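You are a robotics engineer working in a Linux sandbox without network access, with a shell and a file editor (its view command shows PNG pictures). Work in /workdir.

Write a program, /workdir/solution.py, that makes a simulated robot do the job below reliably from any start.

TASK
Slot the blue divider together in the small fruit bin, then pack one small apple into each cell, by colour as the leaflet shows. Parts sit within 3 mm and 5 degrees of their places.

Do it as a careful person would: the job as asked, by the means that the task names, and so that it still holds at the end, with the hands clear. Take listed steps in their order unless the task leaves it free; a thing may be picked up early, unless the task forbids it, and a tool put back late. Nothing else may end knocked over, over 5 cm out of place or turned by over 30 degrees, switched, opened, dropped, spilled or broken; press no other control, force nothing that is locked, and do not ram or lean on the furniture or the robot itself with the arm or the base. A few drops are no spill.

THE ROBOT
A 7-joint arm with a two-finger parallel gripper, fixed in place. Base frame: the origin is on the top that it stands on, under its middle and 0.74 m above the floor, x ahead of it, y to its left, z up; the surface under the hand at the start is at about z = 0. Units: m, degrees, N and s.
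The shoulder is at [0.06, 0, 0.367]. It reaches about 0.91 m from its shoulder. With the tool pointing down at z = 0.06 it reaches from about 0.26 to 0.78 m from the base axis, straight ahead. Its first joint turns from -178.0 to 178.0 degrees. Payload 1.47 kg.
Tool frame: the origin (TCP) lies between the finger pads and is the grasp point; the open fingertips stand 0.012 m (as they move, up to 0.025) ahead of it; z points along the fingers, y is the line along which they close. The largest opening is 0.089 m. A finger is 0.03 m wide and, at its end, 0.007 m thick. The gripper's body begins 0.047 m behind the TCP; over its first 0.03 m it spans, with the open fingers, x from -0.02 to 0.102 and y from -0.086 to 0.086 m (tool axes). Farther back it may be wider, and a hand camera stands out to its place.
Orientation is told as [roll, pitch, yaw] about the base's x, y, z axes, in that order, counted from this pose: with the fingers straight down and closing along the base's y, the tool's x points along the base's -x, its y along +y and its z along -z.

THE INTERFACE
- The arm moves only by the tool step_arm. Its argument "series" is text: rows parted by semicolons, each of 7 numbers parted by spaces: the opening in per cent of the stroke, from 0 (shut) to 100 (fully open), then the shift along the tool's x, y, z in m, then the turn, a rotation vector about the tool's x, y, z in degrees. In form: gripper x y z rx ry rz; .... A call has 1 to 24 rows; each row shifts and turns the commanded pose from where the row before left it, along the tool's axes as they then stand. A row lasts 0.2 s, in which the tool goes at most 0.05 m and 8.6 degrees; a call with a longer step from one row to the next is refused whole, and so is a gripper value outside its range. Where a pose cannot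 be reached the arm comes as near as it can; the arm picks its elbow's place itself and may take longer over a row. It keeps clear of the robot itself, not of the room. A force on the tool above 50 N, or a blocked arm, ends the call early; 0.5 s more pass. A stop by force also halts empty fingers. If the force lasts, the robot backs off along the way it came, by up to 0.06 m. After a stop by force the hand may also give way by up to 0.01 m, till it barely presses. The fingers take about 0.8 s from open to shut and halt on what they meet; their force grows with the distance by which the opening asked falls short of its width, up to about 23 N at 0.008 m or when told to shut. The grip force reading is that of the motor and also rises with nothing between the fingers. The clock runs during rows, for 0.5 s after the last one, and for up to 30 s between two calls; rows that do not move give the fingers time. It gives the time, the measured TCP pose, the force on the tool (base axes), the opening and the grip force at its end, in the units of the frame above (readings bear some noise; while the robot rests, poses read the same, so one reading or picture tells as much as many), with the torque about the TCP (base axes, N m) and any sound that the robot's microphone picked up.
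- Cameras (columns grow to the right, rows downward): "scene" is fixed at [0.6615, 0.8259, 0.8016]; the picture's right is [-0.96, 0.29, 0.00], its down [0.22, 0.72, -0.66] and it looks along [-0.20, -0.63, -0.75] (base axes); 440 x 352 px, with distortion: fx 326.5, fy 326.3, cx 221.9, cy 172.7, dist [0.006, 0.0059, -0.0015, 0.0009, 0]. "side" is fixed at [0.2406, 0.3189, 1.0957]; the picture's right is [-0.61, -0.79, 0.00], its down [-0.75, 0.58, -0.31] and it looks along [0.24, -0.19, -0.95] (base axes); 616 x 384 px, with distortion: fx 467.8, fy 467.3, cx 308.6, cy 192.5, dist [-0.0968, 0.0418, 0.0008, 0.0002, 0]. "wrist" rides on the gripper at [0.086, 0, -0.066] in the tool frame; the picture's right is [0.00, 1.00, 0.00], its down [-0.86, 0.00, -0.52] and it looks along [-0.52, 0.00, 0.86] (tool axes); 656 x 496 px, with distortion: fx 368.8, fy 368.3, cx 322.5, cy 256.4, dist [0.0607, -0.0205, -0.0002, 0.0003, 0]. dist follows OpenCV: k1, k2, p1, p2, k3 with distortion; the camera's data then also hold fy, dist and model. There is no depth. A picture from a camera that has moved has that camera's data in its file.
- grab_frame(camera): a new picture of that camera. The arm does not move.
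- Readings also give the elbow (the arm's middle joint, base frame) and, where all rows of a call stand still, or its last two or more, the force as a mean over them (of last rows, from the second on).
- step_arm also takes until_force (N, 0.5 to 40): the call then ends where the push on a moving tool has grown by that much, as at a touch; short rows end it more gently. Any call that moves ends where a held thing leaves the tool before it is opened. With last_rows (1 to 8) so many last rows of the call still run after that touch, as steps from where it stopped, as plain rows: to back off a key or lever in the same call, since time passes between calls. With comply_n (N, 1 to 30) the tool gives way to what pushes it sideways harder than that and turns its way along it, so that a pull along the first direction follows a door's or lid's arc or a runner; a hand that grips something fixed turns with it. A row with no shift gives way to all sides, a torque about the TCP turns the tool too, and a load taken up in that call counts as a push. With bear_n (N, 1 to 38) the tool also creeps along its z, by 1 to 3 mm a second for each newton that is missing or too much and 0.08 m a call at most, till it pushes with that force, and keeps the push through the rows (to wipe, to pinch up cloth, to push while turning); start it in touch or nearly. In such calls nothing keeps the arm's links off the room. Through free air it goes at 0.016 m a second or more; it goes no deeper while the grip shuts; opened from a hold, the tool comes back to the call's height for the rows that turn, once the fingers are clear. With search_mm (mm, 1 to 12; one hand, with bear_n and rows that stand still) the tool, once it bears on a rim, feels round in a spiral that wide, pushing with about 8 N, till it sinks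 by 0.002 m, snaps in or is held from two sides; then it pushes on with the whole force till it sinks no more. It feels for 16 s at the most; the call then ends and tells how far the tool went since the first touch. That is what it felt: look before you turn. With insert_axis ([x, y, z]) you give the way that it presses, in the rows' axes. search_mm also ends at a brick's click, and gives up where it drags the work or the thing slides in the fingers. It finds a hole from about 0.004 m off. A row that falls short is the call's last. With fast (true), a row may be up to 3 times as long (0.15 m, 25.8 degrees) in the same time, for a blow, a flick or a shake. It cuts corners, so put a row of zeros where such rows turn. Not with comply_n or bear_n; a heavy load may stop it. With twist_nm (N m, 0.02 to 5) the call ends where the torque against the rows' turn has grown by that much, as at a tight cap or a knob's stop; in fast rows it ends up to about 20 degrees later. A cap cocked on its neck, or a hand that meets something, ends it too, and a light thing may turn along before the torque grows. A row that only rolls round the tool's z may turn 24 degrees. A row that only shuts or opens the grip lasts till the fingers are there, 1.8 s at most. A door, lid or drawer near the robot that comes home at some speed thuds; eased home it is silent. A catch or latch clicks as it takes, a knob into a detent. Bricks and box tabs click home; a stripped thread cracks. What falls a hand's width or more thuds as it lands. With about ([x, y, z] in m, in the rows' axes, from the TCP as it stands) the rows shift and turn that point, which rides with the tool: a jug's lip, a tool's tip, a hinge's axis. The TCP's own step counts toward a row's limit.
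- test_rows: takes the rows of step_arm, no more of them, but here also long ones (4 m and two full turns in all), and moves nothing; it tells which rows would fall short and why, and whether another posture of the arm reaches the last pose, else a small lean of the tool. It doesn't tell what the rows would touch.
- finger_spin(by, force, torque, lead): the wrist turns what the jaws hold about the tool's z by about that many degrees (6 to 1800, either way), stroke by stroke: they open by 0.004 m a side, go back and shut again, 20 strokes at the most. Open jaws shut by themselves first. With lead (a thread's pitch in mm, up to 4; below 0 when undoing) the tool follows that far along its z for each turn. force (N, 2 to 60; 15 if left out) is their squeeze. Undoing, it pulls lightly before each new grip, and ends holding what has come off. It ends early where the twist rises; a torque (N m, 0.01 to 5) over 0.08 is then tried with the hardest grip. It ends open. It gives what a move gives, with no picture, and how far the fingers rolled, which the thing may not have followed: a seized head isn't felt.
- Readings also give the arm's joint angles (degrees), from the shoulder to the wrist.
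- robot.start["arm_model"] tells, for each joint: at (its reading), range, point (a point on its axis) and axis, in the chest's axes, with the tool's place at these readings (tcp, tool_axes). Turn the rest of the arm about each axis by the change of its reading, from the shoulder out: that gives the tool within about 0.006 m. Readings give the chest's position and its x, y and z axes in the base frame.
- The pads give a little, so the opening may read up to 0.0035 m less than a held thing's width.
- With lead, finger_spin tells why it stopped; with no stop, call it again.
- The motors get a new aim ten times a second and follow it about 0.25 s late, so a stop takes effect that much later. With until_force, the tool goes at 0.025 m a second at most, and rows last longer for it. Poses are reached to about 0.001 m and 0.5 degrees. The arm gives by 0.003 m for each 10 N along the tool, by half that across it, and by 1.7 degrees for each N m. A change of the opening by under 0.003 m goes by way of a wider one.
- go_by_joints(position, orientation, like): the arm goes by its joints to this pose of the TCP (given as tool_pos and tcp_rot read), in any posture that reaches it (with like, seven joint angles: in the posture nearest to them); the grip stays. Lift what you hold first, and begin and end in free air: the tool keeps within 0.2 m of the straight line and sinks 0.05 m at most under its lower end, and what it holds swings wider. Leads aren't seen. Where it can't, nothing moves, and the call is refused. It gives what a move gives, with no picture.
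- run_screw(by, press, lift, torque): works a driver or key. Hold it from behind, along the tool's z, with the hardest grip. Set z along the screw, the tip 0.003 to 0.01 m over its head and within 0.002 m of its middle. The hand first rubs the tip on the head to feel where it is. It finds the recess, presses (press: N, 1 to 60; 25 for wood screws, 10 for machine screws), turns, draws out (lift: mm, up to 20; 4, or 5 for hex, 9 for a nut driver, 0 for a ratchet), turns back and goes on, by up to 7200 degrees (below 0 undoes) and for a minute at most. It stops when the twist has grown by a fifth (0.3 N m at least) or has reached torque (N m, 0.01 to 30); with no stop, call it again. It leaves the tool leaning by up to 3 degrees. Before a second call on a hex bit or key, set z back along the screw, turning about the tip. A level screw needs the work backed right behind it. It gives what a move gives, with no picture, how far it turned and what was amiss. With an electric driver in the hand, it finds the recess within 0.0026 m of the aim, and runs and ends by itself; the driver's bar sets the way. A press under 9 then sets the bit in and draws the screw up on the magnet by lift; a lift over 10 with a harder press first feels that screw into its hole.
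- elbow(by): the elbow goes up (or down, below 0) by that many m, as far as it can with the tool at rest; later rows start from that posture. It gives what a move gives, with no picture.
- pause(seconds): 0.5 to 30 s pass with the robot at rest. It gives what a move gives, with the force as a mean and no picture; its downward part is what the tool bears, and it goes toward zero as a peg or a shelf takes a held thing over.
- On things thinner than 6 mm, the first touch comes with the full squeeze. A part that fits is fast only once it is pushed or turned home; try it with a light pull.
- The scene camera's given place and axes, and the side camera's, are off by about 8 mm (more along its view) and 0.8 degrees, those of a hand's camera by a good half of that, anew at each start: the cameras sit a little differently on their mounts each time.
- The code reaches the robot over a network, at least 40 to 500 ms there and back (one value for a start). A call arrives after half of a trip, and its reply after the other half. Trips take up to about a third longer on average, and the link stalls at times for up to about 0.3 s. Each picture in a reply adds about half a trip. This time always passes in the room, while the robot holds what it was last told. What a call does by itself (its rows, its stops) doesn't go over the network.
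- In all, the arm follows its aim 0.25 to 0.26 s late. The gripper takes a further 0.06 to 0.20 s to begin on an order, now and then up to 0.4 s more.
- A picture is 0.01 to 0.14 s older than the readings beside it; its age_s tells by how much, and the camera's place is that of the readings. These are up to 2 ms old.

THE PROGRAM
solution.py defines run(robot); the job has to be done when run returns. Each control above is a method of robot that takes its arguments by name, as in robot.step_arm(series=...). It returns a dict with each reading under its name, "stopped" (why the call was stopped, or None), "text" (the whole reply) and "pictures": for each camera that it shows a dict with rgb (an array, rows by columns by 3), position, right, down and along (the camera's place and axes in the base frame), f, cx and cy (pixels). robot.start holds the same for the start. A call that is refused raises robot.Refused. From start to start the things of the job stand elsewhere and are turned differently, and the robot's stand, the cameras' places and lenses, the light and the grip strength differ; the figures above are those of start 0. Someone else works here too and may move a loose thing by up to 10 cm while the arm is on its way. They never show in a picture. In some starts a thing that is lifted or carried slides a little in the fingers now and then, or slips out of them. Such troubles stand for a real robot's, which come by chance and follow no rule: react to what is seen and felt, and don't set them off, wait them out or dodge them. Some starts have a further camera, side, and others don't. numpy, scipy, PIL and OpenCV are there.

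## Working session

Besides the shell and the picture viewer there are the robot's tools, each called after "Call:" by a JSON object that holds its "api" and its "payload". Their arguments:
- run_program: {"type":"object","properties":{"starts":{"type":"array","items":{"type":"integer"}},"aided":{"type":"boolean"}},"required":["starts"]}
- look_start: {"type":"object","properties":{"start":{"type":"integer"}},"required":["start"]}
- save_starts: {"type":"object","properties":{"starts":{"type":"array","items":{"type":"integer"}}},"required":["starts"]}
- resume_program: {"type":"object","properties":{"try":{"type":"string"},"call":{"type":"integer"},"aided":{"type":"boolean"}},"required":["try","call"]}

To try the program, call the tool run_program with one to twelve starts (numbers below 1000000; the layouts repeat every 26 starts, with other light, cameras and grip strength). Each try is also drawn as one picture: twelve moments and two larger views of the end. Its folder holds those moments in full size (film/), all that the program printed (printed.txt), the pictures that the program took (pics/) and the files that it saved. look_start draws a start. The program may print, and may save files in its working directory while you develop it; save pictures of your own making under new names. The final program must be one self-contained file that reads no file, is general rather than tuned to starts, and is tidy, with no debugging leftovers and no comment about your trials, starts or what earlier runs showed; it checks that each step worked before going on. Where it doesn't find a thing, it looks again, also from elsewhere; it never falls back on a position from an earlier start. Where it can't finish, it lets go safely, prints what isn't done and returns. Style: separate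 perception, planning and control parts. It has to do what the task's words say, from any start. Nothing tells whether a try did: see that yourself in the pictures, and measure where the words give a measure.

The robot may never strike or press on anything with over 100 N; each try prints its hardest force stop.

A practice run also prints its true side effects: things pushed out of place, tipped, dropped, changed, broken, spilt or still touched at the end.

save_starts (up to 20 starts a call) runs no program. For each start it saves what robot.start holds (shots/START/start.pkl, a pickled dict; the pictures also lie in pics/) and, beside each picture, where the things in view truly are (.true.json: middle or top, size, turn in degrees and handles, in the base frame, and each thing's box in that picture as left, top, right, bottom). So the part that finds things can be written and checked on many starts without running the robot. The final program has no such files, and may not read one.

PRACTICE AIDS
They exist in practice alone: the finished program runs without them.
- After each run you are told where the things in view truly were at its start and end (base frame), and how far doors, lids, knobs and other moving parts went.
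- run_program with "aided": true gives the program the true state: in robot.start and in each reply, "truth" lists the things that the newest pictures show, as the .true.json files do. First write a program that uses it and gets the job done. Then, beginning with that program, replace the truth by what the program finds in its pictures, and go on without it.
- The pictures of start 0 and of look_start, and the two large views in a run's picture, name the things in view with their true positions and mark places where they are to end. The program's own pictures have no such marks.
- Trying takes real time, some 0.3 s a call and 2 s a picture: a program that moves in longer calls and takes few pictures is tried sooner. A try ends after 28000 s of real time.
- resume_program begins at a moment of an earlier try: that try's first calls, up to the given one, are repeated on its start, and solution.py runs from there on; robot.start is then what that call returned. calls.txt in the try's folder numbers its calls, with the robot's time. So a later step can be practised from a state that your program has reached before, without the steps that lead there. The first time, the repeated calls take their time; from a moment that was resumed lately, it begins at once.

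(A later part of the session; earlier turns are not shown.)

```bash
cd /workdir && cat src/20_plan.py
```

```text
# ======================================================================================
# Planning
# ======================================================================================

SHOULDER = np.array([0.06, 0.0])
OPEN = 0.089
CAMERA_PLACE = np.array([0.086, 0.0, -0.066])
TRAVEL_HEIGHT = 0.14
MARGIN = 0.010

STRIP_GRIP_DEPTH = 0.024      # how far the fingertips reach down a strip
STRIP_OPENING = 0.034
APPLE_IN_HAND = 0.013         # how far an apple's middle is ahead of the TCP
APPLE_OPENING = 0.070
CELL_OPENING = 0.058

# How to take a thing: the tool's pose, the thing's pose in the tool, the opening, and two poses
# on the way out (and in), one just clear of the thing and one clear of everything.
Grasp = namedtuple("Grasp", "pose in_hand opening near high")


def fingertip(opening):
    """How far the fingertips stand ahead of the TCP."""
    return float(np.interp(opening, [0.0, 0.018, 0.036, 0.062, OPEN], [0.0247, 0.0252, 0.0245, 0.0206, 0.0124]))


def tool_axes(yaw, lean=(0.0, 0.0, 0.0)):
    """The tool pointing down at a yaw, then leaned by a level rotation vector."""
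    return turn_by(lean) @ turn("z", yaw) @ TOOL_DOWN


def azimuth(point):
    return np.degrees(np.arctan2(point[1] - SHOULDER[1], point[0] - SHOULDER[0]))


def to_polar(pose):
    """Azimuth, radius, height, wrist turn and the two parts of the lean, as the shoulder sees them."""
    around = azimuth(pose.p)
    axis = np.cross(-UP, pose.R[:, 2])
    lean = axis * np.degrees(np.arccos(np.clip(-pose.R[2, 2], -1, 1))) / max(np.linalg.norm(axis), 1e-9)
    yaw = Pose(pose.p, turn_by(-lean) @ pose.R @ TOOL_DOWN).heading
    return np.array([around, np.linalg.norm(pose.p[:2] - SHOULDER), pose.p[2], wrap(180 + around - yaw),
                     *(lean @ turn("z", around))[:2]])


def wrist_turn(pose):
    """About how far the last joint is turned from its middle."""
    return wrap(180 + azimuth(pose.p) - np.degrees(np.arctan2(pose.R[1, 1], pose.R[0, 1])) + 90)


def from_polar(polar):
    around, radius, z, wrist, lean_x, lean_y = polar
    axes = turn("z", around)
    return Pose(np.append(SHOULDER, z) + radius * axes[:, 0], tool_axes(180 + around - wrist, axes @ [lean_x, lean_y, 0]))


def backed_off(pose, by=0.045):
    return pose.shifted(-by * pose.R[:, 2])


def finger_boxes(opening):
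    tip, half = fingertip(opening), opening / 2
    parts = [(0.015, 0.0066, tip - 0.042, tip),                   # plate
             (0.0075, 0.0137, tip - 0.042, tip - 0.0085),         # rib on its back
             (0.018, 0.020, -0.047, tip - 0.042)]                 # knuckle
    return ([((-x, half, z0), (x, half + thick, z1)) for x, thick, z0, z1 in parts]
            + [((-x, -half - thick, z0), (x, -half, z1)) for x, thick, z0, z1 in parts])


def body_boxes(opening):
    span = float(np.interp(opening, [0.0, 0.034, OPEN], [0.045, 0.053, 0.087]))
    return [((-0.020, -span, -0.085), (0.020, span, -0.047)),     # linkage
            ((-0.040, -0.065, -0.160), (0.040, 0.065, -0.075)),   # housing
            ((0.068, -0.020, -0.105), (0.104, 0.020, -0.055)),    # camera
            ((0.040, -0.020, -0.160), (0.122, 0.020, -0.082)),    # its back and bracket
            ((-0.075, -0.030, -0.170), (-0.040, 0.030, -0.090)),  # box on the other side
            ((-0.050, -0.050, -0.300), (0.050, 0.050, -0.160))]   # wrist


def box_points(boxes):
    return np.vstack([grid(*[np.linspace(a, b, 2 + int((b - a) / 0.04)) for a, b in zip(*box)]) for box in boxes])


def box_distance(points, box):
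    low, high = np.array(box)
    over = np.maximum(low - points, points - high)
    return np.linalg.norm(np.maximum(over, 0), axis=-1) + np.minimum(over.max(-1), 0)


@functools.lru_cache
def finger_edges(opening):
    return np.vstack([grid(*np.array([low, high]).T[:2], np.linspace(low[2], high[2], 12))
                      for low, high in finger_boxes(opening)])


def finger_room(pose, opening, cell):
    """How far the fingers keep from the walls of a cell, with the tool's pose in the bin's frame."""
    points, gaps = pose.apply(finger_edges(opening)), []
    for axis, side in itertools.product((0, 1), SIDES):
        if cell[axis] == side:
            wall, top = BIN_INNER[axis], BIN_RIM
        else:
            wall, top = (2 * side * cell[axis] + 1) * GROOVES[axis] - STRIP_THICKNESS / 2, BIN_FLOOR + STRIP_HEIGHT
        gaps.append(np.maximum(wall - side * points[:, axis], points[:, 2] - top).min())
    return min(gaps)


def apple_hold(lean, offset=0.0):
    """The pose in the tool of an upright apple that is held with the tool leaning."""
    return Pose(np.array([offset, 0, APPLE_IN_HAND + 0.0001 * abs(lean)]), (turn("y", lean) @ TOOL_DOWN).T)


class Kinematics:
    """The arm's joints for tool poses, with the elbow kept upright."""

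    LOW = np.array([-170, -110, -45, 30, -150, -85, -162])
    HIGH = np.array([170, 112, 45, 177, 150, 170, 162])
    EASE = np.array([1, 1, 0.3, 1, 1, 1, 1])

    def __init__(self, start):
        model, chest = start["arm_model"], np.array(start["chest position"], float)
        self.at = np.array(model["at"], float)
        self.points = np.array(model["point"], float) + chest
        self.axes = unit(np.array(model["axis"], float))
        self.tool = Pose(np.array(model["tcp"], float) + chest, np.array(model["tool_axes"], float).T)

    def forward(self, joints):
        """For rows of joint angles: the tool's place and axes, and each joint's point and axis."""
        R, t = np.tile(np.eye(3), (len(joints), 1, 1)), np.zeros((len(joints), 3))
        points, axes = [], []
        for i in range(7):
            points.append(R @ self.points[i] + t)
            axes.append(R @ self.axes[i])
            R = R @ Rotation.from_rotvec(np.radians(joints[:, i:i + 1] - self.at[i]) * self.axes[i]).as_matrix()
            t = points[-1] - R @ self.points[i]
        return R @ self.tool.p + t, R @ self.tool.R, np.stack(points, 1), np.stack(axes, 1)

    def solve(self, poses):
        """Joint angles for each pose, whether they reach it within range, and the joints' points."""
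        p, R = np.array([pose.p for pose in poses]), np.array([pose.R for pose in poses])
        polar = np.array([to_polar(pose) for pose in poses])
        far = np.clip((polar[:, 1] - 0.3) / 0.45, 0, 1)
        zero = np.zeros(len(poses))
        joints = np.column_stack([polar[:, 0], 70 * far - 10, zero, 155 - 85 * far, zero, 45 + zero, polar[:, 3]])
        for _ in range(25):
            place, axes, points, lines = self.forward(joints)
            error = np.hstack([p - place, 0.2 * Rotation.from_matrix(R @ axes.transpose(0, 2, 1)).as_rotvec()])
            J = np.concatenate([np.cross(lines, place[:, None] - points), 0.2 * lines], -1) * self.EASE[:, None]
            step = np.linalg.solve(J @ J.transpose(0, 2, 1) + 2e-5 * np.eye(7), J @ error[..., None])[..., 0]
            step = np.degrees(step) * self.EASE
            joints += step * np.minimum(1, 20 / (np.abs(step).max(1, keepdims=True) + 1e-9))
        reached = (np.linalg.norm(error, axis=1) < 0.0005) & ((joints > self.LOW) & (joints < self.HIGH)).all(1)
        return joints, reached & (np.abs(polar[:, 3]) < 165), points


class Planner:
    """Chooses poses and routes that the arm reaches and that keep it off the room."""

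    PLATE = ((-0.140, -0.126, 0.068), (0.140, 0.217, 0.102))      # the arm stands on it
    POLE = ((-0.130, 0.120, 0.0), (-0.035, 0.215, 1.2))
    COLUMN = ((-0.010, -0.075, 0.0), (0.130, 0.075, 0.44))

    def __init__(self, start):
        self.kinematics = Kinematics(start)
        self.leaflet = None
        self.leaflet_margin = 0.0

    def room_distance(self, points):
        distance = np.minimum.reduce([box_distance(points, box) for box in (self.PLATE, self.POLE, self.COLUMN)])
        return np.minimum(distance, self.leaflet_distance(points))

    def leaflet_distance(self, points):
        lean = np.radians(LEAFLET_LEAN)
        top = LEAFLET_SHEET * np.cos(lean)
        if self.leaflet is None:
            return np.maximum(points[..., 2] - top, 0.45 - np.hypot(points[..., 0], points[..., 1]))
        x, y, z = np.moveaxis(self.leaflet.local(points), -1, 0)
        sides = [np.abs(x) - LEAFLET_WIDTH / 2, z - top, y - LEAFLET_DEPTH, z * np.sin(lean) - y * np.cos(lean)]
        return np.maximum.reduce(sides) - self.leaflet_margin

    def room_corners(self):
        corners = grid(*np.array(self.PLATE).T)
        if self.leaflet is None:
            return corners
        sheet = grid(LEAFLET_WIDTH * np.array([-0.5, 0.5]), np.linspace(0, LEAFLET_SHEET, 12))
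        return np.vstack([corners, self.leaflet.apply(on_sheet(sheet))])

    def clearance(self, poses, opening, load=None, travelling=False, floor=LOW_THINGS):
        """For each pose, how far the hand, its load and the forearm keep from things; -1 if out of reach."""
        _, reached, joints = self.kinematics.solve(poses)
        fingers, body = box_points(finger_boxes(opening)), box_points(body_boxes(opening))
        corners = self.room_corners()
        corners = np.array([pose.local(corners) for pose in poses])
        if load is not None:
            fingers = np.vstack([fingers, load])
        fingers, body = (np.array([pose.apply(part) for pose in poses]) for part in (fingers, body))
        forearm = joints[:, 4:5] + np.linspace(0, 1, 6)[:, None] * (joints[:, 3:4] - joints[:, 4:5])
        gaps = [self.room_distance(fingers), self.room_distance(body), self.leaflet_distance(forearm) - 0.06,
                forearm[..., 2] - 0.06 - LOW_THINGS, body[..., 2] - floor + MARGIN]
        gaps += [box_distance(corners, box) for box in finger_boxes(opening) + body_boxes(opening)]
        if travelling:
            gaps.append(fingers[..., 2] - LOW_THINGS)
        return np.where(reached, np.min([gap.min(1) for gap in gaps], axis=0), -1.0)

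    def route(self, start, goal, opening, load=None):
        """Poses that lead from start to goal: round the shoulder, higher or closer in where needed."""
        ends = to_polar(start), to_polar(goal)
        needed = min(2 * MARGIN, self.clearance([start, goal], opening, load, True).clip(0.004).min() - 0.002)
        best = None
        for height, widest in sorted(itertools.product((0, 0.19, 0.25, 0.35), (1, 0.6, 0.5, 0.42, 0.35)),
                                     key=lambda way: way[0] + 1 - way[1]):
            keys = [ends[0]]
            for end in ends:
                key = end.copy()
                key[1], key[2] = np.clip(end[1], 0.3 if height else 0, widest), max(end[2], height)
                key[4:] *= end[1] <= widest
                keys.append(key)
            path = self.polar_path(keys + [ends[1]])
            gap = self.clearance(path[min(1, len(path) - 1):], opening, load, True).min()
            if gap >= needed:
                return path
            if best is None or gap > best[0]:
                best = gap, path
        if best[0] < 0:
            raise OutOfReach("no clear way for the arm was found")
        return best[1]

    @staticmethod
    def polar_path(keys):
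        path = []
        for a, b in zip(keys, keys[1:]):
            d = np.abs(b - a)
            length = np.linalg.norm([np.radians(d[0]) * max(a[1], b[1]), d[1], d[2]])
            angle = np.hypot((b[0] - a[0]) - (b[3] - a[3]), np.hypot(d[4], d[5]) + np.radians(d[0]) * 40)
            count = int(np.ceil(max(length / 0.042, angle / 7.5) - 1e-6))
            path += [from_polar(a + (b - a) * k / count) for k in range(1, count + 1)]
        return path or [from_polar(keys[-1])]

    def cheapest(self, purpose, options, opening, load=None, travelling=False, margin=MARGIN, floor=LOW_THINGS):
        """Of (cost, poses, result) options, the result of the cheapest whose poses are all clear."""
        options = sorted(options, key=lambda option: option[0])
        for first in range(0, len(options), 60):
            batch = options[first:first + 60]
            gaps = self.clearance([pose for _, poses, _ in batch for pose in poses], opening, load, travelling, floor)
            parts = np.split(gaps, np.cumsum([len(poses) for _, poses, _ in batch])[:-1])
            for part, (_, _, result) in zip(parts, batch):
                if part.min() >= margin:
                    return result
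        raise OutOfReach("no way to %s was found" % purpose)

    @staticmethod
    def can(plan, *arguments):
        try:
            plan(*arguments)
        except OutOfReach:
            return False
        return True

    def view_pose(self, target, distance, near, facing=UP, lean_cost=0.03, turn_cost=0.012, opening=OPEN, load=None):
        """A pose, like near if it can be, whose camera sees the target squarely, clear of the fingers."""
        sight = np.array([-np.sin(np.radians(22)), 0.0, np.cos(np.radians(22))])
        leans = [np.zeros(3)] + [size * turn("z", way)[:, 0] for size in (11, 22, 33) for way in range(0, 360, 30)]
        wrists = np.append(np.arange(-150, 151, 30), to_polar(near)[3])
        options = []
        for wrist, lean in itertools.product(wrists, leans):
            yaw = 180 + azimuth(target) - wrist
            R = tool_axes(yaw, turn("z", yaw) @ lean)
            pose = Pose(target - R @ (CAMERA_PLACE + distance * sight), R)
            slant = np.degrees(np.arccos(np.clip(-facing @ R @ sight, -1, 1)))
            line = target + np.linspace(0.03, 0.15, 9)[:, None] * (R @ -sight)
            hidden = max(0.0, APPLE_RADIUS - box_distance(line, self.PLATE).min()) / 0.005
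            cost = (slant / 12) ** 2 + hidden + lean_cost * np.linalg.norm(lean) + turn_cost * abs(wrist - wrists[-1])
            options.append((cost, [pose], pose))
        return self.cheapest("look at it", options, opening, load, True, 2 * MARGIN)

    def strip_grasp(self, strip, target):
        """How to take a strip so that it can be put at the target.

        To reach far, the tool leans along the strip or grips a long one off its middle. It leans
        across the strip only where that is not enough.
        """
        options = []
        offsets = (0, -0.03, 0.03, -0.06, 0.06) if strip.kind == "long" else (0,)
        for offset, along in itertools.product(offsets, range(-36, 37, 6)):
            reach = STRIP_GRIP_DEPTH / 2
            hand = Pose(np.array([offset, 0, reach]), turn("y", along) @ TOOL_DOWN) @ upright(0, 0, reach - fingertip(0), 0)
            in_hand = hand.inverse() @ upright(0, 0, STRIP_GRIP_DEPTH - STRIP_HEIGHT / 2, 0)
            if not self.can(self.strip_placing, in_hand, target, in_hand.apply(strip_corners(strip.kind))):
                continue
            hinge = strip.pose.apply([0, 0, STRIP_HEIGHT / 2]) - STRIP_GRIP_DEPTH * UP
            for half_turn, across in itertools.product((0, 180), range(-40, 41, 2)):
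                pose = Pose(hinge, turn("z", strip.pose.heading + half_turn) @ turn("x", across)) @ hand
                if across * (pose.R[:2, 1] @ (hinge[:2] - SHOULDER)) < 0:
                    continue
                near = backed_off(pose, 0.04)
                grasp = Grasp(pose, in_hand, STRIP_OPENING, near, near.at_height(pose.p[2] + 0.08))
                cost = 4 * abs(across) + abs(along) + 500 * abs(offset) + 0.02 * abs(wrist_turn(pose))
                options.append((cost, [pose, near, pose.shifted(0.08 * UP)], grasp))
        return self.cheapest("take the strip", options, STRIP_OPENING, floor=RACK_FLOOR + STRIP_HEIGHT)

    def strip_placing(self, in_hand, target, load):
        """The tool's pose that puts the held strip at the target, either way round."""
        poses = [target @ upright(0, 0, 0, half_turn) @ in_hand.inverse() for half_turn in (0, 180)]
        options = [(abs(wrist_turn(pose)), [pose, pose.shifted(0.11 * UP)], pose) for pose in poses]
        return self.cheapest("put the strip in", options, STRIP_OPENING, load)

    def pressing(self, edge):
        """The tool's pose with the shut fingertips across a strip's top edge."""
        options = []
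        for quarter_turn, lean in itertools.product((90, -90), range(-30, 31, 10)):
            R = edge.R @ turn("y", lean) @ turn("z", quarter_turn) @ TOOL_DOWN
            pose = Pose(edge.p - fingertip(0) * R[:, 2] + 0.007 * abs(np.sin(np.radians(lean))) * UP, R)
            options.append((abs(lean) + 0.02 * abs(wrist_turn(pose)), [pose, pose.shifted(0.05 * UP)], pose))
        return self.cheapest("press the strip", options, 0.0)

    def ways_out(self, pose, middle):
        """Ways for an apple at middle, held at the pose: straight up, or out from under the plate."""
        aside = unit(1e-6 - pose.R[:, 2] * [1, 1, 0])
        for cost, near, high in ((0, 0.045 * UP, 0.1 * UP), (5, 0.04 * (UP + aside), 0.045 * aside + 0.12 * UP)):
            track = middle + np.vstack([np.linspace(0 * near, near, 6), np.linspace(near, high, 6)])
            if box_distance(track, self.PLATE).min() > APPLE_RADIUS + 0.003:
                yield cost, pose.shifted(near), pose.shifted(high)

    def apple_grasp(self, apple, others, bin_pose, cell):
        """How to take an apple so that it can be set into the cell.

        The fingers close across the apple's narrow side and between its neighbours if they can.
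        """
        neighbours = np.array([other.middle for other in others] + [[9, 9, 9]])
        holds = [(lean, 0) for lean in range(-35, 36, 5)] + [(lean, -0.008) for lean in (-10, -15, -20)]
        options = []
        for lean, offset in holds:
            in_hand = apple_hold(lean, offset)
            if not self.can(self.apple_placing, in_hand, bin_pose, cell):
                continue
            for yaw in range(0, 360, 10):
                pose = upright(*apple.middle, yaw) @ in_hand.inverse()
                width = np.ptp(apple.outline @ pose.R[:2, 1])
                gap = min(box_distance(pose.local(neighbours), box).min() for box in finger_boxes(APPLE_OPENING))
                cost = (0.25 * abs(lean) + 400 * abs(offset) + 300 * width + 0.012 * abs(wrist_turn(pose))
                        + 1000 * max(0, APPLE_RADIUS + 0.008 - gap))
                for extra, near, high in itertools.islice(self.ways_out(pose, apple.middle), 1):
                    options.append((cost + extra, [pose, near, high], Grasp(pose, in_hand, APPLE_OPENING, near, high)))
        return self.cheapest("take the apple", options, APPLE_OPENING)

    def cell_grasp(self, apple, bin_pose, source, cell):
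        """How to take an apple that lies in the source cell, so that it can be set into the cell.

        The fingers come down between it and the walls, and draw it to their middle as they close.
        """
        place, options = bin_pose.local(apple.middle), []
        for lean in range(-15, 16, 5):
            if not self.can(self.apple_placing, apple_hold(lean), bin_pose, cell):
                continue
            for yaw, share in itertools.product(range(0, 360, 10), (0, 0.4, 0.7, 1)):
                local = upright(*(place + share * (cell_middle(source) - place)), yaw) @ apple_hold(lean).inverse()
                offset, aside, _ = local.local(place)
                spare = finger_room(local, CELL_OPENING, source)
                needed = np.abs(apple.outline @ (bin_pose @ local).R[:2, 1]).max() + abs(aside) - CELL_OPENING / 2
                wider = np.clip((spare + needed) / 2, None, spare - 0.001)
                if wider > -0.002 and abs(offset) < 0.009:
                    pose = bin_pose @ local
                    grasp = Grasp(pose, apple_hold(lean, offset), CELL_OPENING + 2 * wider,
                                  pose.shifted(0.05 * UP), pose.shifted(0.1 * UP))
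                    cost = 1000 * (needed - spare) + 200 * abs(offset) + 0.2 * abs(lean) + 0.005 * abs(wrist_turn(pose))
                    options.append((cost, [pose, grasp.high], grasp))
        return self.cheapest("take the apple again", options, APPLE_OPENING)

    def apple_placing(self, in_hand, bin_pose, cell):
        """The tool's pose that sets the held apple into the cell, and how wide the fingers may open there."""
        options = []
        for yaw in range(0, 360, 5):
            local = upright(*cell_middle(cell), yaw) @ in_hand.inverse()
            spare = finger_room(local, CELL_OPENING, cell)
            if spare > -0.001:
                pose = bin_pose @ local
                options.append((0.01 * abs(wrist_turn(pose)) - 1000 * spare, [pose, pose.shifted(0.11 * UP)],
                                (pose, CELL_OPENING + 2 * spare)))
        return self.cheapest("put the apple in", options, CELL_OPENING)


def next_apple_move(plan, cells, packed):
    """The cell that an apple is to come from (None: from outside) and its cell; None if all is done."""
    free = [cell for cell in cells if cell not in packed]
    for cell, apple in packed.items():
        if apple.colour != plan[cell]:
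            homes = [home for home in free if plan[home] == apple.colour]
            if homes:
                return cell, homes[0]
    if free:
        return None, free[0]
    if any(apple.colour != plan[cell] for cell, apple in packed.items()):
        raise Unfinished("apples of the wrong colour fill each other's cells")
    return None
```

```bash
cd /workdir && cat src/30_move.py src/90_dev.py; cat mk.sh dig.sh
```

```text
# ======================================================================================
# Control
# ======================================================================================

class Arm:
    """Moves the tool through poses.

    Rows count from the pose that was last commanded, and the arm follows that pose only to within
    a dead band. So the commanded pose is tracked, and drawn gently towards the measured one.
    """

    DEAD_BAND = np.array([0.0006] * 3 + [0.3] * 3)

    def __init__(self, robot):
        self.robot = robot
        self.opening = OPEN
        self.take(robot.start)

    def take(self, reply, aim=None):
        axes = Rotation.from_euler("xyz", reply["tcp_rot"], degrees=True).as_matrix()
        self.pose = Pose(np.array(reply["tool_pos"], float), axes @ TOOL_DOWN)
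        self.width = reply["gripper_width"]
        self.stopped = reply.get("stopped")
        if aim is None or self.stopped:
            self.aim = self.pose
        else:
            error = self.error_from(aim)
            change = error - 0.7 * np.clip(error, -self.DEAD_BAND, self.DEAD_BAND)
            self.aim = aim @ Pose(change[:3], turn_by(change[3:]))

    def error_from(self, goal):
        return np.append(goal.local(self.pose.p), turn_between(goal.R, self.pose.R))

    def send(self, poses, **stops):
        """Runs through the poses; false if the robot stopped early."""
        for first in range(0, len(poses), 24):
            rows, last = [], self.aim
            for pose in poses[first:first + 24]:
                row = [100 * min(self.opening / OPEN, 1), *last.local(pose.p), *turn_between(last.R, pose.R)]
                rows.append(" ".join("%.5f" % number for number in row))
                last = pose
            self.take(self.robot.step_arm(series=";".join(rows), **stops), last)
            if self.stopped:
                return False
        return True

    def path(self, *legs):
        """The poses of straight moves, each given as (goal, length of a row)."""
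        poses = [self.aim]
        for goal, step in legs:
            start = poses[-1]
            rotation = turn_between(start.R, goal.R)
            count = int(np.ceil(max(np.linalg.norm(goal.p - start.p) / step, np.linalg.norm(rotation) / 7.5, 1)))
            poses += [Pose(start.p + (goal.p - start.p) * k / count, start.R @ turn_by(rotation * k / count))
                      for k in range(1, count + 1)]
        return poses[1:]

    def follow(self, poses):
        if not self.send(poses + poses[-1:]):
            raise Setback("the arm stopped: %s" % self.stopped)

    def move(self, goal, step=0.04):
        self.follow(self.path((goal, step)))

    def rise(self, by, step=0.02):
        self.move(self.aim.shifted(by * UP), step)

    def settle(self, goal):
        """Moves to the goal and corrects what is left over beyond the dead band."""
        for _ in range(3):
            self.move(goal, 0.025)
            if (np.abs(self.error_from(goal)) < 1.2 * self.DEAD_BAND).all():
                break

    def feel(self, force, *legs):
        """Makes the straight moves till the push on the tool grows by the force; true if it did."""
        return not self.send(self.path(*legs), until_force=force)

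    def grip(self, opening):
        self.opening = opening
        self.send([self.aim] * 2)

    def take_posture(self, goal, joints):
        """Goes to the goal by the joints, into the posture nearest to those given."""
        angles = Rotation.from_matrix(goal.R @ TOOL_DOWN).as_euler("xyz", degrees=True)
        try:
            self.take(self.robot.go_by_joints(position=goal.p.tolist(), orientation=angles.tolist(), like=joints.tolist()))
        except self.robot.Refused:
            self.move(goal)

    def picture(self, camera):
        return self.robot.grab_frame(camera=camera)["pictures"][camera]




# ---- development hooks (not part of the final file) ----
np.set_printoptions(precision=4, suppress=True, linewidth=200)
_log = open("log.txt", "w")
_state = {"calls": 0, "t": 0}


def note(*a):
    print("[%d %.0fs]" % (_state["calls"], _state["t"]), *a, file=_log, flush=True)


def _truth_offset(p):
    d = [p - t["centre"] for t in _state.get("truth", []) if t["name"] == "small apple"]
    return 1000 * min(d, key=np.linalg.norm) if d else None


class _Spy:
    def __init__(self, robot):
        self._r = robot; self.start = robot.start; self.Refused = robot.Refused; self._last = robot.start

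    def __getattr__(self, name):
        f = getattr(self._r, name)

        def call(**kw):
            r = f(**kw); _state["calls"] += 1
            if "tool_pos" in r:
                self._last = r; _state["t"] = r["time"]
                if r["stopped"] and "as much as was asked" not in r["stopped"]: note("  STOP", r["stopped"][:150])
                extra = [l for l in r["text"].split("\n") if "sound" in l or "short" in l or "hear" in l]
                if extra: note("  TEXT", extra)
            if "truth" in r: _state["truth"] = r["truth"]
            if name == "grab_frame" and "truth" in r and self._last["gripper_width"] < 0.06:
                P = Pose(np.array(self._last["tool_pos"]), Rotation.from_euler("xyz", self._last["tcp_rot"], degrees=True).as_matrix() @ TOOL_DOWN)
                for t in r["truth"]:
                    if ("apple" in t["name"] or "divider" in t["name"]) and np.linalg.norm(P.local(t["centre"])) < 0.04:
                        note("  truth in hand", P.local(t["centre"]), "tilt", t["tilt"])
            return r
        return call


_run = run


def run(robot):
    import traceback
    try:
        _run(_Spy(robot))
    except Exception:
        note(traceback.format_exc()); print("CRASH", traceback.format_exc()[-600:])
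#!/bin/bash
cd /workdir; cat src/[0-8]*.py src/90_dev.py > solution.py; python3 -m py_compile solution.py
#!/bin/bash
for d in runs/$1*; do echo "== $d"; grep -E "SETBACK|STOP|TEXT|NOT THERE|Traceback|Error|SLID|LOST|!!" $d/log.txt | cut -c1-${2:-190}; done
```

```bash
cd /workdir && cat src/40_job.py
```

```text
# ======================================================================================
# The job
# ======================================================================================

TRIES = 5
SEATED = 0.0015               # how high a strip may stand
CENTRED = 0.002               # how far from its cell's middle an apple may be left

# What the hand holds: its pose in the tool, points of its shape, the opening, how it was taken.
Load = namedtuple("Load", "in_hand points width grasp")


class Scout:
    """Finds the things with the cameras, and keeps track of where they are."""

    def __init__(self, robot, arm, planner):
        self.arm, self.planner = arm, planner
        self.first_pictures = {name: picture for name, picture in robot.start["pictures"].items() if name != "wrist"}
        self.mounts = {}
        self.load = None
        self.bin = self.bin_view = self.rack = None
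        self.sightings = []

    # ---- looking ---------------------------------------------------------------------

    def travel(self, goal):
        opening = self.load.width if self.load else self.arm.opening
        self.arm.follow(self.planner.route(self.arm.aim, goal, opening, self.load and self.load.points))

    def look(self, camera="wrist"):
        return View(self.arm.picture(camera), self.mounts.get(camera))

    def look_at(self, target, distance, near=None, **wishes):
        if self.load:
            wishes.update(opening=self.load.width, load=self.load.points)
        else:
            self.arm.opening = OPEN
        self.travel(self.planner.view_pose(target, distance, near or self.arm.aim, **wishes))
        return self.look()

    def wide_views(self, last_place):
        """Ever more views in which to search for a thing."""
        if last_place is None:
            yield from (View(picture, self.mounts.get(name)) for name, picture in self.first_pictures.items())
        else:
            yield self.look_at(last_place, 0.45)
        yield from (self.look(name) for name in self.first_pictures)
        for radius, azimuths in ((0.42, (0, 45, 90, -45, -90)), (0.68, (-75, -45, -15, 15, 45, 75))):
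            for around in azimuths:
                yield self.look_at(from_polar([around, radius, 0, 0, 0, 0]).p, 0.48)

    def locate(self, what, places, spot, measure):
        """What measure finds at one of the places, or else at one that spot sees in a wide view."""
        wide = (place for view in self.wide_views(places[0] if places else None) for place in spot(view))
        for place in itertools.chain(places, wide):
            try:
                found = measure(place)
            except OutOfReach:
                continue
            if found is not None:
                return found
        raise Unfinished("%s was not found" % what)

    # ---- the first round ---------------------------------------------------------------

    def survey(self):
        """Finds the bin, reads the leaflet and calibrates the cameras."""
        polar = to_polar(self.arm.pose.at_height(0.36))
        self.arm.move(from_polar(polar))
        ready = from_polar([polar[0], 0.36, 0.36, 90 * np.sign(polar[3]), 0, 0])
        self.arm.take_posture(ready, self.planner.kinematics.solve([ready])[0][0])
        self.bin = self.locate("the bin", [], self.bin_places, self.rough_bin)
        self.align_fixed_cameras()
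        leaflet_view, (plan, order) = self.locate("the leaflet", [], self.leaflet_places, self.study_leaflet)
        self.bin, self.mounts["wrist"] = self.locate("the bin", [self.bin.p], self.bin_places, self.calibrate)
        self.align_fixed_cameras()
        leaflet_view.set_mount(self.mounts["wrist"])
        self.planner.leaflet = spot_leaflet(leaflet_view, self.planner.leaflet.p, 0.025) or self.planner.leaflet
        self.planner.leaflet_margin = 0.002
        self.bin = turned_like(self.bin, self.planner.leaflet)
        note("bin", self.bin.p, self.bin.heading, self.mounts["wrist"], "leaflet", self.planner.leaflet.apply([0, 0.1025, 0]), "".join(c[0] for c in plan.values()), order)
        return plan, order

    def align_fixed_cameras(self):
        for name, picture in self.first_pictures.items():
            self.mounts[name] = align_on_bin(View(picture), self.bin)

    def bin_places(self, view):
        pose = spot_bin(view)
        return [] if pose is None else [pose.p]

    def rough_bin(self, place):
        return spot_bin(self.look_at(place + BIN_RIM * UP, 0.38))

    def calibrate(self, place):
        """The bin's pose and the hand camera's mount, from views round, beside and close over it."""
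        side = np.sign(to_polar(self.arm.aim)[3]) or 1.0
        views, rough = [], None
        for wrist, distance, aside in ((90, 0.36, 0), (90, 0.33, 0.12), (90, 0.33, -0.12), (90, 0.2, 0),
                                       (-90, 0.2, 0), (-90, 0.33, 0.12), (-90, 0.33, -0.12)):
            near = from_polar([azimuth(place), 0.4, 0.3, side * wrist, 0, 0])
            views.append(self.look_at(place + BIN_RIM * UP + aside * near.R[:, 1], distance, near,
                                      turn_cost=0.1, lean_cost=0.3 if distance < 0.25 else 0.03))
            rough = rough or spot_bin(views[0])
            if rough is None:
                return None
            place = rough.p
        return calibrate_on_bin(views, rough)

    def leaflet_places(self, view):
        pose = spot_leaflet(view, self.bin.p, 0.5)
        return [] if pose is None else [pose]

    def study_leaflet(self, rough):
        """A view of the leaflet from the front and what it says; the planner learns its place."""
        self.planner.leaflet, self.planner.leaflet_margin = rough, 0.04
        view = self.look_at(rough.apply(on_sheet([0.03, 0.14])), 0.38, facing=rough.R @ np.cross(*on_sheet(np.eye(2))))
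        self.planner.leaflet, self.planner.leaflet_margin = spot_leaflet(view, rough.p, 0.15), 0.015
        reading = self.planner.leaflet and read_leaflet(view, self.planner.leaflet)
        return reading and (view, reading)

    # ---- the things, as they are now -----------------------------------------------------

    def inspect_bin(self):
        def measure(place):
            view = self.look_at(place * [1, 1, 0] + BIN_RIM * UP, 0.29)
            pose = fit_bin(view, self.bin)
            if pose is None:
                rough = spot_bin(view)
                pose = rough and fit_bin(view, turned_like(rough, self.bin).at_height(self.bin.p[2]))
            return pose and (pose, view)

        before = self.bin
        self.bin, self.bin_view = self.locate("the bin", [self.bin.p], self.bin_places, measure)
        note("bin moved", before.local(self.bin.p) * 1000, round(self.bin.heading - before.heading, 2))

    def packed_apples(self):
        """The apples that the last look at the bin showed in it, by their cells."""
        apples = find_apples(self.bin_view, self.bin.p[2] + BIN_FLOOR + APPLE_MIDDLE)
        return {tuple(np.clip(np.round(self.bin.local(apple.middle)[:2] / CELL_PITCH), -1, 1).astype(int).tolist()): apple
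                for apple in apples if self.in_bin(apple.middle)}

    def packed_apple(self, apple):
        """A packed apple, measured from right above."""
        view = self.look_at(apple.middle, 0.2)
        return measure_apple(view, apple.colour, apple.middle) if bin_is_there(view, self.bin) else None

    def in_bin(self, points):
        return (np.abs(self.bin.local(points)[..., :2]) < BIN_OUTER).all(-1)

    def on_leaflet(self, view, point):
        return behind_leaflet(view, self.planner.leaflet, point)

    def find_strip(self, kind):
        """The nearest strip of the kind that stands in the rack."""
        def spot(view):
            def keep(points):
                outside = ~self.in_bin(points) & (np.hypot(points[:, 0], points[:, 1]) < 1.1)
                return outside & [not self.on_leaflet(view, point) for point in points]

            place = spot_colour(view, "blue", RACK_FLOOR + STRIP_HEIGHT / 2, keep)
            return [] if place is None else [place]

        def measure(place):
            for distance in (0.34, 0.40):
                view = self.look_at(place, distance)
                strips = [strip for strip in find_standing_strips(view, self.bin.p[2] + RACK_FLOOR)
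                          if not self.in_bin(strip.pose.p)]
                note("strips", [(s.kind, s.pose.p, round(float(s.pose.heading), 1), round(s.pose.R[2, 1] * 57.3)) for s in strips])
                wanted = [strip for strip in strips if strip.kind == kind]
                if wanted:
                    self.rack = np.mean([strip.pose.p for strip in strips], axis=0)
                    return min(wanted, key=lambda strip: np.linalg.norm(strip.pose.p[:2] - SHOULDER))
                place = (spot(view) + [place])[0]
            return None

        return self.locate("a %s strip" % kind, [] if self.rack is None else [self.rack], spot, measure)

    def loose_apples(self, view):
        """The apples outside the bin in the view; they are remembered for later."""
        apples = [apple for apple in find_apples(view, self.bin.p[2] + TRAY_FLOOR + APPLE_MIDDLE)
                  if not self.in_bin(apple.middle) and not self.on_leaflet(view, apple.middle)]
        for apple in apples:
            self.forget_apple_at(apple.middle)
        self.sightings += apples
        return apples

    def forget_apple_at(self, place):
        self.sightings = [apple for apple in self.sightings if level_distance(apple.middle, place) > 0.04]

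    def find_apple(self, colour):
        """An apple of the colour outside the bin, measured from right above, and its neighbours."""
        def nearest_first(apples):
            places = [apple.middle for apple in apples if apple.colour == colour]
            return sorted(places, key=lambda place: level_distance(place, self.bin.p))

        def measure(place):
            for _ in range(3):
                self.forget_apple_at(place)
                seen = self.loose_apples(self.look_at(place, 0.2))
                wanted = [apple for apple in seen if apple.colour == colour]
                if not wanted:
                    return None
                apple = min(wanted, key=lambda apple: level_distance(apple.middle, place))
                if level_distance(apple.middle, place) < 0.025:
                    return apple, [other for other in self.sightings if other is not apple]
                place = apple.middle
            return None

        return self.locate("a %s apple" % colour, nearest_first(self.sightings),
                           lambda view: nearest_first(self.loose_apples(view)), measure)


class Job:
    """The steps of the job, each checked before the next."""

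    def __init__(self, robot):
        self.arm = Arm(robot)
        self.planner = Planner(robot.start)
        self.scout = Scout(robot, self.arm, self.planner)
        self.centred = {}
        self.left = ["reading the leaflet", "the divider", "packing the apples"]

    def do(self):
        plan, order = self.scout.survey()
        self.left.pop(0)
        self.build_divider()
        self.left.pop(0)
        self.pack_apples(plan, order)
        self.left.pop(0)

    def attempt(self, step, *arguments):
        """Runs a step; after a setback the hand ends up empty and clear."""
        try:
            step(*arguments)
        except Setback as setback:
            note("SETBACK", setback)
            self.let_go()

    # ---- holding things ----------------------------------------------------------------

    def approach(self, grasp):
        self.arm.opening = grasp.opening
        self.scout.travel(grasp.high)
        self.arm.settle(grasp.near)

    def close_on(self, thing, grasp, points, least_width):
        self.arm.grip(0)
        if self.arm.width < least_width:
            raise Setback("the fingers missed the %s" % thing)
        in_hand = grasp.in_hand.shifted(-grasp.pose.local(self.arm.pose.p) * [1, 0, 1])
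        self.scout.load = Load(in_hand, in_hand.apply(points), self.arm.width, grasp)
        note("gripped", thing, self.arm.width, in_hand.p * 1000, "polar", to_polar(grasp.pose))

    def holding(self):
        load = self.scout.load
        return load is not None and abs(self.arm.width - load.width) < min(0.006, 0.6 * load.width)

    def release(self, opening):
        self.arm.grip(opening)
        self.scout.load = None
        self.arm.follow(self.arm.path((self.arm.aim.shifted(0.04 * UP), 0.008), (self.arm.aim.shifted(0.1 * UP), 0.02)))

    def let_go(self):
        """Puts what is held back where it came from, and lifts the hand clear."""
        if not self.holding():
            self.scout.load = None
        self.arm.send(self.arm.path((self.arm.pose.at_height(max(self.arm.pose.p[2], TRAVEL_HEIGHT)), 0.01)))
        if self.holding():
            origin = self.scout.load.grasp.pose
            self.scout.travel(origin.shifted(0.09 * UP))
            self.arm.feel(4, (origin.shifted(0.02 * UP), 0.005), (origin.shifted(-0.005 * UP), 0.0015))
            self.release(self.arm.width + 0.01)
        self.scout.load = None

    def carry_to(self, placing):
        """Carries the load to over its place in the bin; gives the tool's pose for setting it there."""
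        for _ in range(3):
            goal = placing()
            self.scout.travel(goal.shifted(0.11 * UP))
            if not self.holding():
                raise Setback("it slipped out of the fingers")
            if bin_is_there(self.scout.look(), self.scout.bin):
                return goal
            note("BIN NOT THERE")
            before = self.scout.bin
            self.scout.inspect_bin()
            if level_distance(before.p, self.scout.bin.p) < 0.002:
                break
        goal = placing()
        self.scout.travel(goal.shifted(0.11 * UP))
        return goal

    # ---- the divider -------------------------------------------------------------------

    def build_divider(self):
        self.scout.inspect_bin()
        for slot in SLOTS:
            for _ in range(TRIES):
                self.attempt(self.fit_strip, slot)
                self.scout.inspect_bin()
                if slot_is_filled(self.scout.bin_view, self.scout.bin, slot):
                    break
            else:
                raise Unfinished("a %s strip would not go into its grooves" % slot.kind)
            if not self.press_home(slot):
                raise Unfinished("a %s strip would not go all the way down" % slot.kind)

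    def fit_strip(self, slot):
        self.take_strip(slot)
        self.insert_strip(slot)

    def take_strip(self, slot):
        strip = None
        for _ in range(3):
            before, strip = strip, self.scout.find_strip(slot.kind)
            grasp = self.planner.strip_grasp(strip, self.scout.bin @ slot.pose)
            self.approach(grasp)
            if strip_is_there(self.scout.look(), strip) or (before and level_distance(before.pose.p, strip.pose.p) < 0.002):
                break
            note("STRIP NOT THERE")
            self.arm.rise(0.04)
        else:
            raise Setback("the strip does not stay in its place")
        if self.arm.feel(6, (grasp.pose, 0.005)):
            raise Setback("the fingers met something beside the strip")
        self.close_on("strip", grasp, strip_corners(slot.kind), 0.001)
        self.scout.look()  # DEV
        self.arm.follow(self.arm.path((self.arm.aim.shifted(0.04 * UP), 0.004), (self.arm.aim.shifted(0.08 * UP), 0.02)))
        self.scout.look()  # DEV

    def insert_strip(self, slot):
        load = self.scout.load
        goal = self.carry_to(lambda: self.planner.strip_placing(load.in_hand, self.scout.bin @ slot.pose, load.points))
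        self.arm.settle(goal.shifted(0.056 * UP))
        note("hover error", self.arm.error_from(goal.shifted(0.056 * UP)) * [1e3, 1e3, 1e3, 1, 1, 1])
        self.arm.feel(6, (goal.shifted(0.032 * UP), 0.002), (goal.shifted(0.006 * UP), 0.004), (goal.shifted(-0.003 * UP), 0.002))
        note("inserted", self.arm.error_from(goal) * [1e3, 1e3, 1e3, 1, 1, 1])
        self.scout.look()  # DEV
        if self.arm.pose.p[2] - goal.p[2] > 0.025:
            raise Setback("the strip did not enter its grooves")
        self.release(0.018)

    def press_home(self, slot):
        """Presses the strip down with the shut fingers; true if it then stands on the bin's floor."""
        self.arm.opening = 0
        for places in ([0.0], [-0.085, 0.085, 0.0]):
            for along in places:
                goal = self.planner.pressing(self.scout.bin @ slot.pose @ upright(along, 0, STRIP_HEIGHT / 2, 0))
                self.scout.travel(goal.shifted(0.04 * UP))
                self.arm.feel(8, (goal.shifted(0.006 * UP), 0.005), (goal.shifted(-0.004 * UP), 0.0015))
                height = self.arm.pose.p[2] - goal.p[2]
                note("pressed", along, round(height * 1000, 1))
                self.arm.move(goal.shifted(0.05 * UP))
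            if height < SEATED:
                return True
        return False

    # ---- the apples --------------------------------------------------------------------

    def pack_apples(self, plan, order):
        cells = sorted(CELLS, key=lambda cell: order.index(plan[cell]))
        visits, nudges = dict.fromkeys(CELLS, 0), dict.fromkeys(CELLS, 0)
        while True:
            self.scout.inspect_bin()
            packed = self.scout.packed_apples()
            note("packed", " ".join("%s%s%s" % (a.colour[0], c, np.round(1000 * (self.scout.bin.local(a.middle) - cell_middle(c))[:2], 1)) for c, a in packed.items()))
            astray = self.apple_off_middle({cell: apple for cell, apple in packed.items()
                                            if apple.colour == plan[cell] and nudges[cell] < TRIES})
            if astray:
                cell, apple = astray
                nudges[cell] += 1
                self.attempt(self.pack_apple, apple.colour, apple, cell, cell)
                continue
            move = next_apple_move(plan, cells, packed)
            if move is None:
                return
            source, cell = move
            visits[cell] += 1
            if visits[cell] > TRIES:
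                raise Unfinished("a %s apple could not be set into its cell" % plan[cell])
            self.attempt(self.pack_apple, plan[cell], packed.get(source), source, cell)

    def apple_off_middle(self, packed):
        """A cell whose apple a close look shows to be off its middle, and that apple; or None."""
        def miss(cell, apple):
            return level_distance(self.scout.bin.local(apple.middle), cell_middle(cell))

        for cell, apple in packed.items():
            place = self.scout.bin.local(apple.middle)
            if cell in self.centred and level_distance(place, self.centred[cell]) < CENTRED:
                continue
            apple = self.scout.packed_apple(apple) or apple
            note("close", cell, 1000 * (self.scout.bin.local(apple.middle) - cell_middle(cell))[:2], "apple-truth", _truth_offset(apple.middle))
            if miss(cell, apple) > CENTRED:
                return cell, apple
            self.centred[cell] = place
        return None

    def pack_apple(self, colour, apple, source, cell):
        self.centred.pop(cell, None)
        if apple is None:
            self.take_loose_apple(colour, cell)
        else:
            self.take_packed_apple(apple, source, cell)
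        self.set_apple_down(cell)

    def take_loose_apple(self, colour, cell):
        apple = None
        for _ in range(3):
            before, (apple, others) = apple, self.scout.find_apple(colour)
            grasp = self.planner.apple_grasp(apple, others, self.scout.bin, cell)
            note("apple", colour, apple.middle)
            self.approach(grasp)
            if apple_is_there(self.scout.look(), apple) or (before and level_distance(before.middle, apple.middle) < 0.002):
                break
            note("APPLE NOT THERE")
            self.arm.move(grasp.high)
        else:
            raise Setback("the apple does not stay in its place")
        self.grasp_apple(grasp)
        self.scout.forget_apple_at(apple.middle)
        self.arm.follow(self.arm.path((grasp.near, 0.01), (grasp.high, 0.02)))

    def take_packed_apple(self, apple, source, cell):
        grasp = self.planner.cell_grasp(apple, self.scout.bin, source, cell)
        self.approach(grasp)
        self.grasp_apple(grasp)
        self.arm.rise(0.1, 0.01)

    def grasp_apple(self, grasp):
        if self.arm.feel(5, (grasp.pose, 0.005)) and self.arm.pose.p[2] - grasp.pose.p[2] > 0.005:
            raise Setback("the fingers met something beside the apple")
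        self.close_on("apple", grasp, grid(*[[-0.02, 0.02]] * 2, [-0.02, APPLE_RADIUS]), 0.04)
        self.scout.look()  # DEV

    def set_apple_down(self, cell):
        load = self.scout.load
        self.carry_to(lambda: self.planner.apple_placing(load.in_hand, self.scout.bin, cell)[0])
        goal, widest = self.planner.apple_placing(load.in_hand, self.scout.bin, cell)
        self.arm.settle(goal.shifted(0.056 * UP))
        self.arm.feel(2, (goal.shifted(0.006 * UP), 0.005), (goal.shifted(-0.008 * UP), 0.001))
        note("set down", cell, self.arm.error_from(goal) * [1e3, 1e3, 1e3, 1, 1, 1], self.arm.width, "widest", widest, "wrist", wrist_turn(goal))
        if self.arm.pose.p[2] - goal.p[2] > 0.010:
            raise Setback("the apple met something above the cell's floor")
        self.arm.settle(goal.at_height(self.arm.pose.p[2] + 0.0003))
        note("settled", self.arm.error_from(goal) * [1e3, 1e3, 1e3, 1, 1, 1])
        self.release(max(min(load.width + 0.008, widest - 0.002), load.width + 0.003))


def run(robot):
    job = Job(robot)
    try:
        job.do()
    except (Unfinished, Setback, robot.Refused) as reason:
        print("Stopped, because %s. Not done: %s." % (reason, ", ".join(job.left)))
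        job.let_go()
    else:
        print("The divider is in and the apples are packed.")
```

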